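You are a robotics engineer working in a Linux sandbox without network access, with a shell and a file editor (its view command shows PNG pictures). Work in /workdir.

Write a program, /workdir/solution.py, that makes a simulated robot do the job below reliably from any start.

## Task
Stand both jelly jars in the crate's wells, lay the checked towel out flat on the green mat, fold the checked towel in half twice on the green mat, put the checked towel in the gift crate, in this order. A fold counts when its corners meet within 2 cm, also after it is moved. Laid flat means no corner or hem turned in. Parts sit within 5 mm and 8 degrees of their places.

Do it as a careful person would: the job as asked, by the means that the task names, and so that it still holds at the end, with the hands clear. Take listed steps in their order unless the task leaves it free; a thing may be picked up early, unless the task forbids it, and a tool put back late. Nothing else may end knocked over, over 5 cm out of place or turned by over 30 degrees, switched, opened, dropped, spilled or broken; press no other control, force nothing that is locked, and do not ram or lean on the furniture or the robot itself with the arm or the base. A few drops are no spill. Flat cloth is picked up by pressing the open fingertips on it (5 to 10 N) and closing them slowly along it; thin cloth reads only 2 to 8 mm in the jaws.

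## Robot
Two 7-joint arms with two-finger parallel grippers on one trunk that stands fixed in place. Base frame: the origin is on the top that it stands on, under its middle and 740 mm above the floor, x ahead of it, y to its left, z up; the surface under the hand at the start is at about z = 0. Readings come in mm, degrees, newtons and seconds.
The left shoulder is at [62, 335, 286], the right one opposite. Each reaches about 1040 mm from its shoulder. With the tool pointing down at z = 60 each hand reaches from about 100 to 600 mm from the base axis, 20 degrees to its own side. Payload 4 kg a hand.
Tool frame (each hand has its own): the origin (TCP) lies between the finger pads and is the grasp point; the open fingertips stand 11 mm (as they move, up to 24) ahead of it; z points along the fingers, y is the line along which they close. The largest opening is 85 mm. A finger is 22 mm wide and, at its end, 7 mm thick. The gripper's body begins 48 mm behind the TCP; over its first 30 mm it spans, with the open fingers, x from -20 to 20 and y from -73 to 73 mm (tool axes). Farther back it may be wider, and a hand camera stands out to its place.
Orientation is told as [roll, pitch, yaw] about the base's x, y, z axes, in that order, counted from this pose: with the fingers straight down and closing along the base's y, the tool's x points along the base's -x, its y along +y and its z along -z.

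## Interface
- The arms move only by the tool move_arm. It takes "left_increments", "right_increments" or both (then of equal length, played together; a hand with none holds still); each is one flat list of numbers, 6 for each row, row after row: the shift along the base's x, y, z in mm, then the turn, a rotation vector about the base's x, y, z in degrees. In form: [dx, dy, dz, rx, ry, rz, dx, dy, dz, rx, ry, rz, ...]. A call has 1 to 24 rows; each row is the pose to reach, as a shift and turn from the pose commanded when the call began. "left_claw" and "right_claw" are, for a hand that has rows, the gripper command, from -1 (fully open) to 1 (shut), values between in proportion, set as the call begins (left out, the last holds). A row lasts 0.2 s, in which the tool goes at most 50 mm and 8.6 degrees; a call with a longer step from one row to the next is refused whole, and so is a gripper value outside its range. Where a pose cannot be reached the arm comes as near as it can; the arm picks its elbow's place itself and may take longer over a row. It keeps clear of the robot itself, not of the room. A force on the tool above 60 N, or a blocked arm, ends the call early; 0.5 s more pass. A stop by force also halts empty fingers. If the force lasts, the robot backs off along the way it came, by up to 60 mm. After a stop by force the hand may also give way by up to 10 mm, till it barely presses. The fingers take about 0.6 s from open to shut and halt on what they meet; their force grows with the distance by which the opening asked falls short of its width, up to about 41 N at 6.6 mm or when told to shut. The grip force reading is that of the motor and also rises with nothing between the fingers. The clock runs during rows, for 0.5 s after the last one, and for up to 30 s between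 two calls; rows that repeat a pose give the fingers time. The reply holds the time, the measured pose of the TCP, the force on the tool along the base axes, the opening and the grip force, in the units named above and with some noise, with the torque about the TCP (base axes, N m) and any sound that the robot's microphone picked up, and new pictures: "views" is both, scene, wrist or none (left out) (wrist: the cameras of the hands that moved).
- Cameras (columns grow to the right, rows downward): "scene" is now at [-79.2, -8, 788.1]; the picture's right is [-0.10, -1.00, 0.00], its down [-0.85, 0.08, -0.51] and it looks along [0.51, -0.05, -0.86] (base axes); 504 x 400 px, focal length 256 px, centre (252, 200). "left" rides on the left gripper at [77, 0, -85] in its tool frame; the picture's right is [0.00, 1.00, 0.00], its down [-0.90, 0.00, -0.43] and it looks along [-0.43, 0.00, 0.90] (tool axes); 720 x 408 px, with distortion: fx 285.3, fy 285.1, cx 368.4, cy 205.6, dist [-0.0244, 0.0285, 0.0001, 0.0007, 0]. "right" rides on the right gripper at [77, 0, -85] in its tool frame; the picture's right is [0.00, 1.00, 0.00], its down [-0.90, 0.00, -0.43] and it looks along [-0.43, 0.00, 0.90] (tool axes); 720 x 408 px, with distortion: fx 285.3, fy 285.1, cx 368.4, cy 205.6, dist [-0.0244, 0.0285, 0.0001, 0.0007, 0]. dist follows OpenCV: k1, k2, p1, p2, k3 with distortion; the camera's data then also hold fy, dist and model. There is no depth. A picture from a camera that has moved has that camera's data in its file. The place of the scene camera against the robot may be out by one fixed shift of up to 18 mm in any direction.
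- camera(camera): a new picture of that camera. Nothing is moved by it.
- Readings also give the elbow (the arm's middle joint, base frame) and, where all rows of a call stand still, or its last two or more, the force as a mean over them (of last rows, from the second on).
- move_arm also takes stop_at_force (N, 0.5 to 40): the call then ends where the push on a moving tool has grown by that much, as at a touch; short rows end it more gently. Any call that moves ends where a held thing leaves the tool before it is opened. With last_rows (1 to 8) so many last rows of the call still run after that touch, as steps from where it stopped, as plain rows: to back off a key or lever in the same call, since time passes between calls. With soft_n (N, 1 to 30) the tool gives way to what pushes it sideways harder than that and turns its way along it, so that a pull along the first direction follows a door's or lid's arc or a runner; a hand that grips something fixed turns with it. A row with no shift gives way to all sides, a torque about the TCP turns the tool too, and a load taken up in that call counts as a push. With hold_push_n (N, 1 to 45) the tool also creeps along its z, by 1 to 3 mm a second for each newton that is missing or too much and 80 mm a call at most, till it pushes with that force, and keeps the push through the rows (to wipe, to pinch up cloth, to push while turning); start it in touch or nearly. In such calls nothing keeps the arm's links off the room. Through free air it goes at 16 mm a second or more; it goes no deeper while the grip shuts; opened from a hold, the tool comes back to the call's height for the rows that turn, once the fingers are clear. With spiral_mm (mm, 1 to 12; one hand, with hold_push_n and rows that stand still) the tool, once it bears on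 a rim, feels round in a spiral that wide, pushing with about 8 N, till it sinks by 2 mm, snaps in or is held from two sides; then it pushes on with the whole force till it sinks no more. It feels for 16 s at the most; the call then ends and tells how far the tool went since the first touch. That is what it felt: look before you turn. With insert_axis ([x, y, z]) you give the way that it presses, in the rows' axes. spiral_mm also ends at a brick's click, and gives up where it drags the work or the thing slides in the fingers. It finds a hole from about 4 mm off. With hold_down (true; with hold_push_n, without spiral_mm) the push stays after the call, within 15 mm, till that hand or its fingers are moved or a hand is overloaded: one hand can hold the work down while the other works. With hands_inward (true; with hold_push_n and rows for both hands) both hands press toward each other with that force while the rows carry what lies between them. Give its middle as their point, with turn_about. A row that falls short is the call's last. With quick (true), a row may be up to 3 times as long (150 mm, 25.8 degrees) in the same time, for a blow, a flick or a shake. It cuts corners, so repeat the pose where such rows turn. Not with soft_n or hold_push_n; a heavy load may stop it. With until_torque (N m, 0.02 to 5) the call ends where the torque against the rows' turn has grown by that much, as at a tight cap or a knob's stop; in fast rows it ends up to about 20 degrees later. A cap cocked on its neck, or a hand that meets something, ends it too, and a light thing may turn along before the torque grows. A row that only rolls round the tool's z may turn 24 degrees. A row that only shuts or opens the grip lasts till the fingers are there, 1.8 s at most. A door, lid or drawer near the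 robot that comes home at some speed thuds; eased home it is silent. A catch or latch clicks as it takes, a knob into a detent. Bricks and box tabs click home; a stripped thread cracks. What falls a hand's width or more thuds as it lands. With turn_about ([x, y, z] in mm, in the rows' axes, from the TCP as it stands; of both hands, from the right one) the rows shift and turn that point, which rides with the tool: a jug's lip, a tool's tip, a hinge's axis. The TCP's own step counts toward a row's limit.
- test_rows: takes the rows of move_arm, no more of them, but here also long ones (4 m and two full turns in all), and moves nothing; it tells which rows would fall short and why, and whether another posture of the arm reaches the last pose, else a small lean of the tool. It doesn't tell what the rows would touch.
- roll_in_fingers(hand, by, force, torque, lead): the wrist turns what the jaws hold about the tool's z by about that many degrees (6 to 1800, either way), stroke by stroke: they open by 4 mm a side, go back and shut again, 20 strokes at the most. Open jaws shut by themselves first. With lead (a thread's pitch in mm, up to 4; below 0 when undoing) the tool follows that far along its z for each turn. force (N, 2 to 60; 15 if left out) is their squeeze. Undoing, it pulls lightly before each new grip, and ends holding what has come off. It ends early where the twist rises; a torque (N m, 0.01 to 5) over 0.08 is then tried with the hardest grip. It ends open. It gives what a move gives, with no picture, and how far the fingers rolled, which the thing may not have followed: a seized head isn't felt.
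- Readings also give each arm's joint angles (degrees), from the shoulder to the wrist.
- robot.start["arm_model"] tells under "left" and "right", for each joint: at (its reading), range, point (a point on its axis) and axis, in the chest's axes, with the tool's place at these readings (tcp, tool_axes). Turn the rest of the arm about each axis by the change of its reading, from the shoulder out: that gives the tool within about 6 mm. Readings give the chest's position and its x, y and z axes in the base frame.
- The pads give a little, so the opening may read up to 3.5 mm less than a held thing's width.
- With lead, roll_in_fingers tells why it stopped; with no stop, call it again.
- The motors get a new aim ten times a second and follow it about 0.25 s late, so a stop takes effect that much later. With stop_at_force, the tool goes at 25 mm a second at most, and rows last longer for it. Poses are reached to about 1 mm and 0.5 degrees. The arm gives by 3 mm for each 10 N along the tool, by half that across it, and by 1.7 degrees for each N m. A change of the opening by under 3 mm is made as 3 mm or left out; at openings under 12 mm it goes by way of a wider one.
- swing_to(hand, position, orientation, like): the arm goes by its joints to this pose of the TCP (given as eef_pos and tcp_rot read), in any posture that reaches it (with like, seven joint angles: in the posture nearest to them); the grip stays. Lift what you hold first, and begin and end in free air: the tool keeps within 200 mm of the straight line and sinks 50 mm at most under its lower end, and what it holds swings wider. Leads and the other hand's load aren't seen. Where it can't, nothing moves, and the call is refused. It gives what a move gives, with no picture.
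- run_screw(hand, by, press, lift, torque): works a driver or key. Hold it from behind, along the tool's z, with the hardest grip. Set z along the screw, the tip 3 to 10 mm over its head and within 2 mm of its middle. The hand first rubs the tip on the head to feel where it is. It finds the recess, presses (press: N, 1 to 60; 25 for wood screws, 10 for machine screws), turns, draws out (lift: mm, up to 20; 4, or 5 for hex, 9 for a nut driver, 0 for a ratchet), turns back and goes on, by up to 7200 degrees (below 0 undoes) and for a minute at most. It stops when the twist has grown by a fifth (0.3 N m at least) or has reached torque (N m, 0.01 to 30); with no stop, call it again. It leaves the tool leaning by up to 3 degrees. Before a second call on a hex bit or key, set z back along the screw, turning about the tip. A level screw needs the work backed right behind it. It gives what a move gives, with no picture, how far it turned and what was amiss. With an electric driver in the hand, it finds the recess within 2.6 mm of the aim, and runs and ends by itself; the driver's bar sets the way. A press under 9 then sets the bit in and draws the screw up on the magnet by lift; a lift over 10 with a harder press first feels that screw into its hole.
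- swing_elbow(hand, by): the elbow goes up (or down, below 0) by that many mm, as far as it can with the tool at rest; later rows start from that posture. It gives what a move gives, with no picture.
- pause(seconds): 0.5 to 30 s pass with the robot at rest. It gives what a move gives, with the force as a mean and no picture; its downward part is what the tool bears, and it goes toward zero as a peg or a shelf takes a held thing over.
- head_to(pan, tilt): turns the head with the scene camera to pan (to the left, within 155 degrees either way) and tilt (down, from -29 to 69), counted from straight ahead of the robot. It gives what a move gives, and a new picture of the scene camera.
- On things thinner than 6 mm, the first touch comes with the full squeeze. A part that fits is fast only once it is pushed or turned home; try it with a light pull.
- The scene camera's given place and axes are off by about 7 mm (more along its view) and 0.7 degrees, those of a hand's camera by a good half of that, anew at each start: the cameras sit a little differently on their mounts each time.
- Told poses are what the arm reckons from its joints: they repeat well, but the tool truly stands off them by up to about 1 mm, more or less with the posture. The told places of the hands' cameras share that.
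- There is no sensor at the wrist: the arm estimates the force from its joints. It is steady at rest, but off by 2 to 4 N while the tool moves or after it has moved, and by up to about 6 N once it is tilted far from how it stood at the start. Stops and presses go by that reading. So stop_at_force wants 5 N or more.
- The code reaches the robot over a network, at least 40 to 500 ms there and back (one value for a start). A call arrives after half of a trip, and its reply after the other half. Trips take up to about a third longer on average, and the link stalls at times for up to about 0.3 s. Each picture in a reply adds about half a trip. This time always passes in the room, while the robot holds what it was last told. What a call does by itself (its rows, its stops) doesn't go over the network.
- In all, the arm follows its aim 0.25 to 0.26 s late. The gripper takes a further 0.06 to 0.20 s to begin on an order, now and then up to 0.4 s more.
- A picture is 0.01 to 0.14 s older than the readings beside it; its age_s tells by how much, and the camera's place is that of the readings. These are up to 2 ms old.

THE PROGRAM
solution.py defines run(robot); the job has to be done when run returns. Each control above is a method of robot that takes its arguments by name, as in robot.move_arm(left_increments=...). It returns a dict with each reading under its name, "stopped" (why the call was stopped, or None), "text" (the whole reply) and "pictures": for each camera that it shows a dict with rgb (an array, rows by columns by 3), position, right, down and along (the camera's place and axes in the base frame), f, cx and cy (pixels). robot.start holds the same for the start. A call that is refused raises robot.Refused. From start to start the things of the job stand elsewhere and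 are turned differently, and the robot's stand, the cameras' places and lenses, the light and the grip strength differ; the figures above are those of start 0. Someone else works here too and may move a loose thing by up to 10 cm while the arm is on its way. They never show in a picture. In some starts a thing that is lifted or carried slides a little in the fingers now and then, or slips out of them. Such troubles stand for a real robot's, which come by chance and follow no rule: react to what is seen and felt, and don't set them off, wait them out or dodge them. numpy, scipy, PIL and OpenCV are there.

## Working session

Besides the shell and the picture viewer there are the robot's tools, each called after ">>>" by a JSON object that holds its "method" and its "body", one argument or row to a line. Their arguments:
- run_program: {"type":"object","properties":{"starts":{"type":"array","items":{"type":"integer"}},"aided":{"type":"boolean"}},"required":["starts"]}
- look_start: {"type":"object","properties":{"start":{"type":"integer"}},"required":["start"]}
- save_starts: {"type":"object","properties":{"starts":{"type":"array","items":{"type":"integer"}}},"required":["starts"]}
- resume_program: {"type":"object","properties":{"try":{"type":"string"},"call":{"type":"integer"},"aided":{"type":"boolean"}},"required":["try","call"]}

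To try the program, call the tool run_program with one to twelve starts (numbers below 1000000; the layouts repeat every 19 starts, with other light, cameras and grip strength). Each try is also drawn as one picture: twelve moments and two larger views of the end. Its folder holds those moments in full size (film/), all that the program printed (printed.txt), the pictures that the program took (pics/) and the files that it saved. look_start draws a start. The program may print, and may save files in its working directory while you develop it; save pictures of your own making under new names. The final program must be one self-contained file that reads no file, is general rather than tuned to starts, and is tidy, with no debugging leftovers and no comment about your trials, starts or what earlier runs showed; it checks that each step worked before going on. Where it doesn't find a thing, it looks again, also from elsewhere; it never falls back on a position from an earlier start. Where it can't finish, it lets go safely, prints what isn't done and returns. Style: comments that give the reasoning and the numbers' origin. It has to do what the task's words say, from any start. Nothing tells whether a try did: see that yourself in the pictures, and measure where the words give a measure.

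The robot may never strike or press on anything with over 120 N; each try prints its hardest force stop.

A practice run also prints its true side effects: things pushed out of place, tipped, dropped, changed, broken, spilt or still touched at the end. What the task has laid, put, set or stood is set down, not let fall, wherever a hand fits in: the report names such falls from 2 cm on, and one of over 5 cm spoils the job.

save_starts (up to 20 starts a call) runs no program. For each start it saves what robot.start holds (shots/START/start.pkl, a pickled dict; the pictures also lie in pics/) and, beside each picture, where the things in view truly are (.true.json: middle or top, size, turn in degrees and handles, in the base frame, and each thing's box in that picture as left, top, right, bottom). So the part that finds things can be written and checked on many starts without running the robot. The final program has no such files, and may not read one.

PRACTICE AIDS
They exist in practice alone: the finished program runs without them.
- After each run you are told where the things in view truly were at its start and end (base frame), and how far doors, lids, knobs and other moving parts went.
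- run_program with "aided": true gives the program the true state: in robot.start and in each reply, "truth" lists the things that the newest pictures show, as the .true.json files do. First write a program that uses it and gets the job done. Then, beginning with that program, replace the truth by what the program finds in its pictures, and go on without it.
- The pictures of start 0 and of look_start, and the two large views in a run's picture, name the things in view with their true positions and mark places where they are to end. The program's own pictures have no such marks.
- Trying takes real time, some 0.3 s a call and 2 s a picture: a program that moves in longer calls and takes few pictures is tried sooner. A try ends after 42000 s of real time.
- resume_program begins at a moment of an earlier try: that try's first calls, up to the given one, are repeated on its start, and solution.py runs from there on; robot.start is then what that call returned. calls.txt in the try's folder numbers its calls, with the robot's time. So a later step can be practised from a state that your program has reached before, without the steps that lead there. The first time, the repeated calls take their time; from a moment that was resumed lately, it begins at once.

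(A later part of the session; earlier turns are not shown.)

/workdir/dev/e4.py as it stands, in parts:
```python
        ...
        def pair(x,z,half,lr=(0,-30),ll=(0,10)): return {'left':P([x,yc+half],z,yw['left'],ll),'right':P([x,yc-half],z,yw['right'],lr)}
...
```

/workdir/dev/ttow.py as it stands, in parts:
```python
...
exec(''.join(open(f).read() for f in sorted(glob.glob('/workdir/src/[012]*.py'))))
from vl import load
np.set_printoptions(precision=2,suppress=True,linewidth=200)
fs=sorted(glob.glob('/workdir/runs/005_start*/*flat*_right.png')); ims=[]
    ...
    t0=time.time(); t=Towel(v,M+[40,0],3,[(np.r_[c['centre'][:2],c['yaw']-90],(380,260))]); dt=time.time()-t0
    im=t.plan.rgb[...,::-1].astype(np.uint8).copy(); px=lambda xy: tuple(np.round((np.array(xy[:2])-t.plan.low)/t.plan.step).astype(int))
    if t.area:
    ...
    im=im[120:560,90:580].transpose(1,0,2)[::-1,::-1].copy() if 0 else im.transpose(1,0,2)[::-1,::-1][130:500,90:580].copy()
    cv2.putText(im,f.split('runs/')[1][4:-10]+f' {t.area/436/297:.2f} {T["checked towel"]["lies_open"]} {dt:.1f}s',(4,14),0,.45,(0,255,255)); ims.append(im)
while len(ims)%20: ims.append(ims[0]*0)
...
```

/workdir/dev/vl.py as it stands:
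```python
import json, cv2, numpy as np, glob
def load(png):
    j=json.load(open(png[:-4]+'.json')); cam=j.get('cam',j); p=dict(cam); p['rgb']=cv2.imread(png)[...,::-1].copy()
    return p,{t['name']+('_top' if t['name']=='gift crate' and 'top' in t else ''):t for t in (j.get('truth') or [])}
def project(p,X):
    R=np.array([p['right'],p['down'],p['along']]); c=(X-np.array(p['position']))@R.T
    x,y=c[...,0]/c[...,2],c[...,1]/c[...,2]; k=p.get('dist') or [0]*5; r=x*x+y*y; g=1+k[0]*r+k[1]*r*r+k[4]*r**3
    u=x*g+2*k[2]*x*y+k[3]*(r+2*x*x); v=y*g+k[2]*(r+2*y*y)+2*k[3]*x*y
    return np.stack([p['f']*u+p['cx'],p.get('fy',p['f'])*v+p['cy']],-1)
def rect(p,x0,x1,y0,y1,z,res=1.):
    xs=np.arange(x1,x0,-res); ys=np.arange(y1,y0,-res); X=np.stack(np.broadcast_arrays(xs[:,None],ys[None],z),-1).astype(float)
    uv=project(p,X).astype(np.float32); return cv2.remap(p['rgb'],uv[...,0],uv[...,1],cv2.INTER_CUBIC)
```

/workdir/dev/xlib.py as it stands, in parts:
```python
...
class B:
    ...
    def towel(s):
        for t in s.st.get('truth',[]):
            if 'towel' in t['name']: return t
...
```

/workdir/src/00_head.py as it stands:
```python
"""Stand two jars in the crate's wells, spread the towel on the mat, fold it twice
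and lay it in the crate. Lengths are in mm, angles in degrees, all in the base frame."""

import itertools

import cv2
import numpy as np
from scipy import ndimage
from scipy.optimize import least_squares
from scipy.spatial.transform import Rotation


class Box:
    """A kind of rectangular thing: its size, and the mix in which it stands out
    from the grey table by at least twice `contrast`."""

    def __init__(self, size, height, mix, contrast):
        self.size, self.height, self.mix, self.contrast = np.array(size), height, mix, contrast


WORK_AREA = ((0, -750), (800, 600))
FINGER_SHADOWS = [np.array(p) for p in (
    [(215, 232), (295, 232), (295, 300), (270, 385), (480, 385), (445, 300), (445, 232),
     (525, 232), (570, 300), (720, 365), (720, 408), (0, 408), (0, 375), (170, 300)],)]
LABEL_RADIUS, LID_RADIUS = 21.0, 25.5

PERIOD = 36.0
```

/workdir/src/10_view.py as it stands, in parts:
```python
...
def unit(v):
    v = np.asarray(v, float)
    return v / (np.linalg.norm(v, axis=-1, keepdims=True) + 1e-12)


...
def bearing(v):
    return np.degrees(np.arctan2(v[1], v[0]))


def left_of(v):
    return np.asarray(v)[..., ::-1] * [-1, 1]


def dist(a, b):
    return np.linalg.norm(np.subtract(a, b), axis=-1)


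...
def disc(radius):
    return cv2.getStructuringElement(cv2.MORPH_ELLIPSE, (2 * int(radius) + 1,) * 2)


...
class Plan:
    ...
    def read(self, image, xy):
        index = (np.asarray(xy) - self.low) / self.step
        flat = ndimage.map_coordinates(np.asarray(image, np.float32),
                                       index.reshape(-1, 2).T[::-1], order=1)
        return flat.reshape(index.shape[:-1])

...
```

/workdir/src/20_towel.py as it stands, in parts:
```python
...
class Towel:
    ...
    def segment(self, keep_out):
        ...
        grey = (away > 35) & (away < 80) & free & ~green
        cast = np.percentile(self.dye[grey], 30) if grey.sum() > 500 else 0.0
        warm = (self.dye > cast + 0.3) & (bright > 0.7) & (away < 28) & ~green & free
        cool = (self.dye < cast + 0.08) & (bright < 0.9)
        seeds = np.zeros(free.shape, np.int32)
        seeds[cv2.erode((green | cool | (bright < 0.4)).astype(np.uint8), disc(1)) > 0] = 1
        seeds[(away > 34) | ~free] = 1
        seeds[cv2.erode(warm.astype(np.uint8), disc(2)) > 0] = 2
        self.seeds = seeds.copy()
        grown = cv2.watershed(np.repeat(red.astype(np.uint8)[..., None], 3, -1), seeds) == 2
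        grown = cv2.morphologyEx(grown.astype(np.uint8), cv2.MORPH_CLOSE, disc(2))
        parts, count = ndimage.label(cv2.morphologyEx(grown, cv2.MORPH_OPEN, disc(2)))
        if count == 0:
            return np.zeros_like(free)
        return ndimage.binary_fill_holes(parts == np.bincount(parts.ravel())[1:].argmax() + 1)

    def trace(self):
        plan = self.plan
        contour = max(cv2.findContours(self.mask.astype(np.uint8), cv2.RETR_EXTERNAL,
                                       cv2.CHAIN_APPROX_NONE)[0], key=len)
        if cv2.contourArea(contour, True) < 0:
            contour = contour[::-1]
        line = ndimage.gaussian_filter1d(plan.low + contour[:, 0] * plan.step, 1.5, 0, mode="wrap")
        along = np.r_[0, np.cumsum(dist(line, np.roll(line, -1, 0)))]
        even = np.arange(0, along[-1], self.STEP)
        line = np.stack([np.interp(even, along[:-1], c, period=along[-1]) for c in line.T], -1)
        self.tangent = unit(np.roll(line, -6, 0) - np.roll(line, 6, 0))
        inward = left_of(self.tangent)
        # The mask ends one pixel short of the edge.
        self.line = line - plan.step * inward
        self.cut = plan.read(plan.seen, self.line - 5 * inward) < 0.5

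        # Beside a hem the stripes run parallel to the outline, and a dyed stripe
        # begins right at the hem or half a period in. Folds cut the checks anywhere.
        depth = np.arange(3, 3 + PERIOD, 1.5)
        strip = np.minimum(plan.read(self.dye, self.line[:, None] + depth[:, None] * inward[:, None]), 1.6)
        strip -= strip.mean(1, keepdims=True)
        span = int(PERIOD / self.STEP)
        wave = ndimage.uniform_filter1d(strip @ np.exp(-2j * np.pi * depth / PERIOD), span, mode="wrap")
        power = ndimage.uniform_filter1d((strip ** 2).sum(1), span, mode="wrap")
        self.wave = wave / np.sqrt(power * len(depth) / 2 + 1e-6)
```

View /workdir/view/a.png

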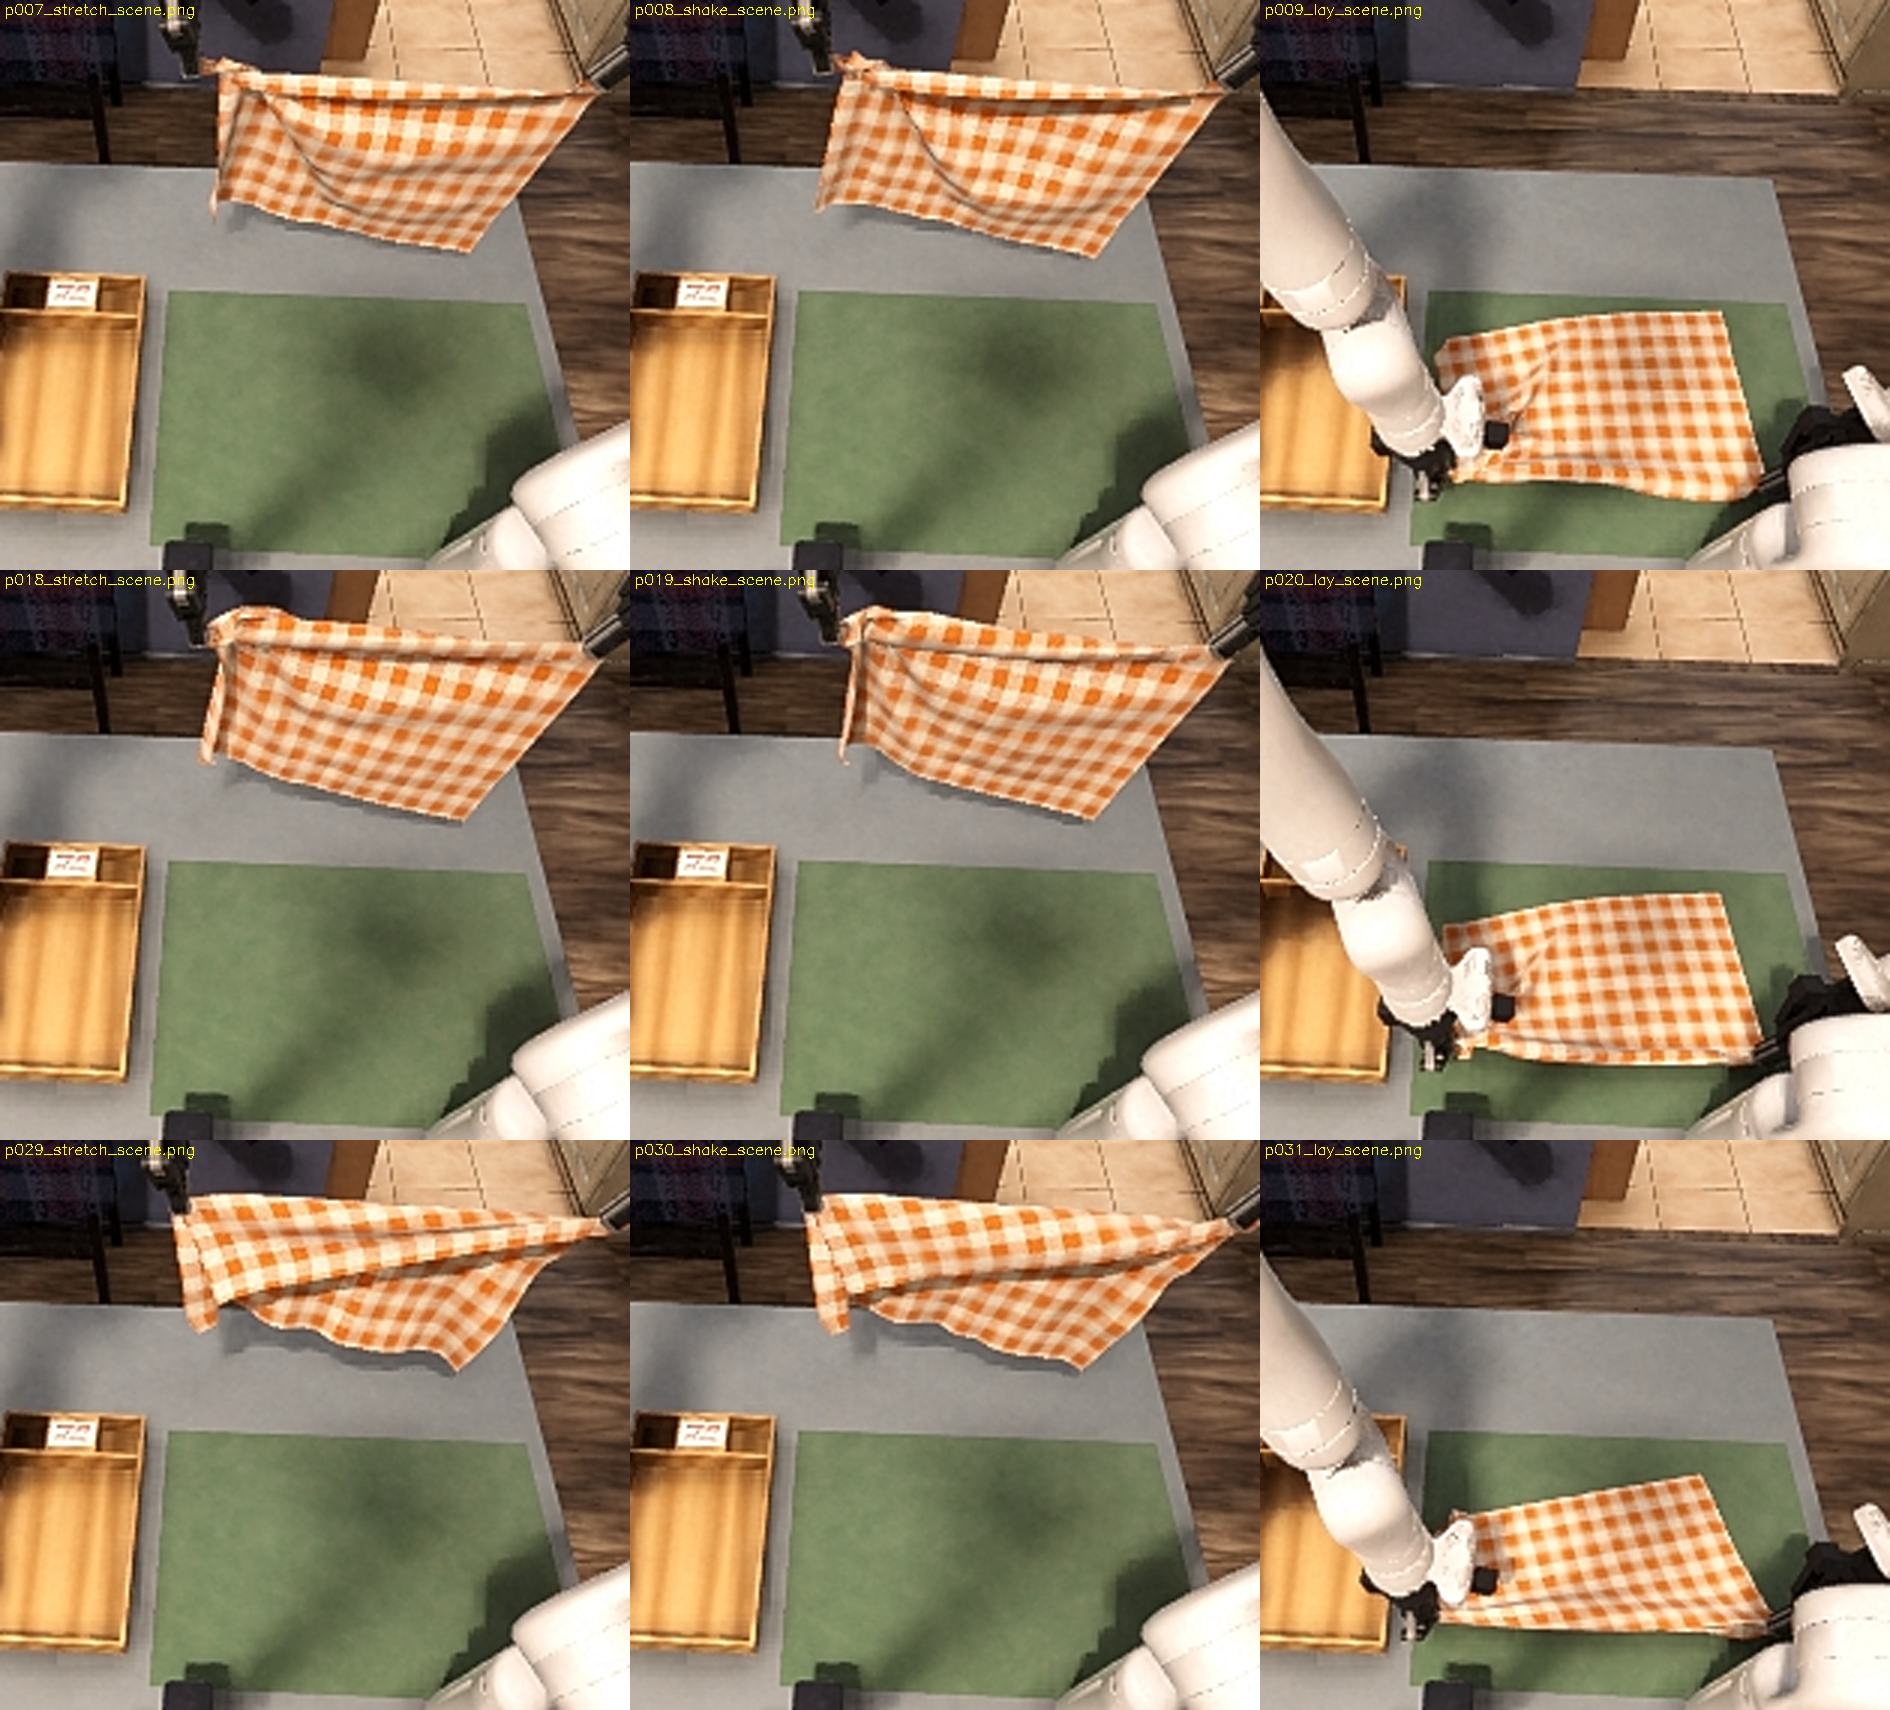

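```bash
cd /workdir && python - <<'E'
s=open('src/20_towel.py').read()
s=s.replace("        self.seeds = seeds.copy()\n","").replace("cv2.MORPH_CLOSE, disc(2))","cv2.MORPH_CLOSE, disc(3))")
s=s.replace('''        self.wave = wave / np.sqrt(power * len(depth) / 2 + 1e-6)
''','''        wave *= np.exp(2j * np.pi * HEM_PHASE / PERIOD) / np.sqrt(power * len(depth) / 2 + 1e-6)
        self.hem = np.where(self.cut, 0, wave.real - 0.5 * np.sign(wave.real) * np.minimum(
            np.abs(wave.imag), 2 * np.abs(wave.real)))

    def stretch(self, index, start, end):
        """Indices of the outline from `start` to `end` mm past a point (before it if negative)."""
        steps = np.arange(abs(start), abs(end), self.STEP) / self.STEP
        return (index + np.sign(end) * steps).astype(int) % len(self.line)

    def tips(self):
        """The places where the outline turns outward sharply."""
        line = self.line
        back, on = unit(np.roll(line, 12, 0) - line), unit(np.roll(line, -12, 0) - line)
        turn = np.degrees(np.arctan2((left_of(-back) * on).sum(1), (-back * on).sum(1)))
        peaks = (turn > 35) & (turn == ndimage.maximum_filter1d(turn, 35, mode="wrap"))
        return [self.tip_at(i) for i in np.flatnonzero(peaks) if not self.cut[i]]

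    def tip_at(self, index):
        """A tip is a corner of the towel where two hems meet at a right angle. The
        hems are also tried further out, past a curled or turned-in end."""
        point = self.line[index]
        near = self.plan.xy[self.mask]
        tip = Tip(point, unit(near[dist(near, point) < 55].mean(0) - point))
        for start, end, worth in ((10, 64, 1.0), (35, 95, 0.8), (60, 120, 0.6)):
            sides = [self.stretch(index, sign * start, sign * end) for sign in (1, -1)]
            lines = [fit_line(self.line[side]) for side in sides]
            hems = np.array([direction for _, direction in lines])
            hemlike = min(abs(self.hem[side[7:]].mean()) for side in sides)
            if hemlike < 0.55 or left_of(hems[0]) @ hems[1] < np.cos(np.radians(20)):
                continue
            corner = crossing(*lines)
            gap = dist(self.line, corner).min()
            quality = worth * np.clip((40 - gap) / 34, 0, 1)
            if quality > tip.quality:
                tip = Tip(corner, unit(hems.sum(0)), hems, quality, gap)
        return tip

    def hem_between(self, a, b):
        """How much of the straight way from a to b has a hem beside it."""
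        along = unit(b - a)
        local = (self.line - a) @ np.array([along, left_of(along)]).T
        beside = (local[:, 0] > 0) & (local[:, 0] < dist(a, b)) & (np.abs(local[:, 1]) < 35)
        beside &= np.abs(self.tangent @ along) > 0.9
        return abs(self.hem[beside & (np.abs(self.hem) > 0.55)].sum()) * self.STEP

    def quad(self):
        """The corners of the four straight sides that fit the outline best, in the
        order near right, far right, far left, near left."""
        corners = cv2.boxPoints(cv2.minAreaRect(self.line.astype(np.float32))).astype(float)
        middle = corners.mean(0)
        corners = np.array(sorted(corners, key=lambda c: bearing(c - middle)))
        for band in (25, 8):
            lines = []
            for a, b in zip(corners, np.roll(corners, -1, 0)):
                along = unit(b - a)
                local = (self.line - a) @ np.array([along, left_of(along)]).T
                side = (np.abs(local[:, 1]) < band) & (self.tangent @ along > 0.8)
                lines.append(fit_line(self.line[side]) if side.sum() > 10 else (a, along))
            corners = np.array([crossing(lines[i - 1], lines[i]) for i in range(4)])
        return corners

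    def depth(self, xy):
        """How far inside the outline a point lies."""
        return cv2.pointPolygonTest(self.line.astype(np.float32), tuple(map(float, xy)), True)


class Tip:
    """A point of the outline; `quality` runs from 0 for a mere fold to 1 for a
    corner of the towel that lies flat, and `gap` is how much of a corner is missing."""

    def __init__(self, point, inward, hems=(), quality=0.0, gap=0.0):
        self.point, self.inward, self.hems, self.quality, self.gap = point, inward, hems, quality, gap

    def hem_towards(self, other):
        """The hem that runs from this corner to another point, if one does."""
        along = unit(other.point - self.point)
        return next((hem for hem in self.hems if hem @ along > np.cos(np.radians(25))), None)


def fit_line(points):
    """A point on the line through the points and its direction, from first to last."""
    fit = cv2.fitLine(points.astype(np.float32), cv2.DIST_L1, 0, 0.01, 0.01).ravel().astype(float)
    return fit[2:], fit[:2] * (1 if fit[:2] @ (points[-1] - points[0]) >= 0 else -1)


def crossing(first, second):
    (a, u), (b, v) = first, second
    return a + u * ((b - a) @ left_of(v)) / (u @ left_of(v) + 1e-9)


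def ranked_pairs(towel):
    """Pairs of tips to hold the towel up by, the most promising first.

    Held by two corners of a hem it hangs flat. Held by one corner and a point
    on one of its hems, that corner's other hem hangs straight and offers two
    corners next time. Held by any two far points, it trails a corner."""
    pairs = []
    for a, b in itertools.combinations(towel.tips(), 2):
        span = dist(a.point, b.point)
        ends = [p.quality * (p.hem_towards(q) is not None) for p, q in ((a, b), (b, a))]
        if span > TOWEL_LONG + 25:
            ends = [0, 0]
        whole = [abs(span - side) < 35 for side in (TOWEL_LONG, TOWEL_SHORT)]
        score = 0.5 * span + 0.3 * towel.hem_between(a.point, b.point) + 400 * max(ends)
        score += min(ends) * (600 if whole[0] else 500 if whole[1] else 100)
        if span > 170:
            pairs.append((score, a, b))
    return sorted(pairs, key=lambda pair: -pair[0])
''')
open('src/20_towel.py','w').write(s)
open('src/00_head.py','a').write('''HEM_PHASE = 12.5
TOWEL_LONG, TOWEL_SHORT = 436.0, 297.0

''')
s=open('dev/ttow.py').read()
a=s.index("    im=t.plan.rgb"); b=s.index("    cv2.putText(im,f.split")
s=s[:a]+"    im=draw(t,T.get('checked towel',{}).get('own_corners',[]))[130:500,90:580].copy()\n"+s[b:]
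s=s.replace("from vl import load","from vl import load\nexec(open('/workdir/dev/draw.py').read())")
open('dev/ttow.py','w').write(s)
open('dev/draw.py','w').write('''
def draw(t,truth=(),marks=()):
    im=t.plan.rgb[...,::-1].astype(np.uint8).transpose(1,0,2)[::-1,::-1].copy(); H,W=im.shape[:2]
    def px(xy):
        i=np.round((np.array(xy[:2])-t.plan.low)/t.plan.step).astype(int); return (int(W-1-i[1]),int(H-1-i[0]))
    if t.area:
        for q,w,n in zip(t.line,t.hem,left_of(t.tangent)):
            cv2.line(im,px(q),px(q-n*(1+10*abs(w))),(0,0,0) if abs(w)<.55 else (0,255,0) if w>0 else (255,0,255),1)
        for p in t.tips():
            cv2.circle(im,px(p.point),3,(0,0,255),-1)
            for h in p.hems: cv2.line(im,px(p.point),px(p.point+40*h),(255,0,0),2)
            if p.quality: cv2.putText(im,f'{p.quality:.1f}',px(p.point+25*p.inward),0,.5,(0,0,0),2)
        for (s,a,b),c in zip(ranked_pairs(t),((255,255,0),(160,120,0))):
            cv2.line(im,px(a.point),px(b.point),c,1); cv2.putText(im,f'{s:.0f}',px((a.point+b.point)/2),0,.45,c,2)
    for i,q in enumerate(truth): cv2.circle(im,px(q),6,(255,255,255),1); cv2.putText(im,str(i),px(np.array(q[:2])+[6,-6]),0,.45,(255,0,0),1)
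    for q in marks: cv2.drawMarker(im,px(q),(0,0,0),cv2.MARKER_CROSS,9,2)
    return im
''')
E
python dev/ttow.py
```

```text
(no output)
```

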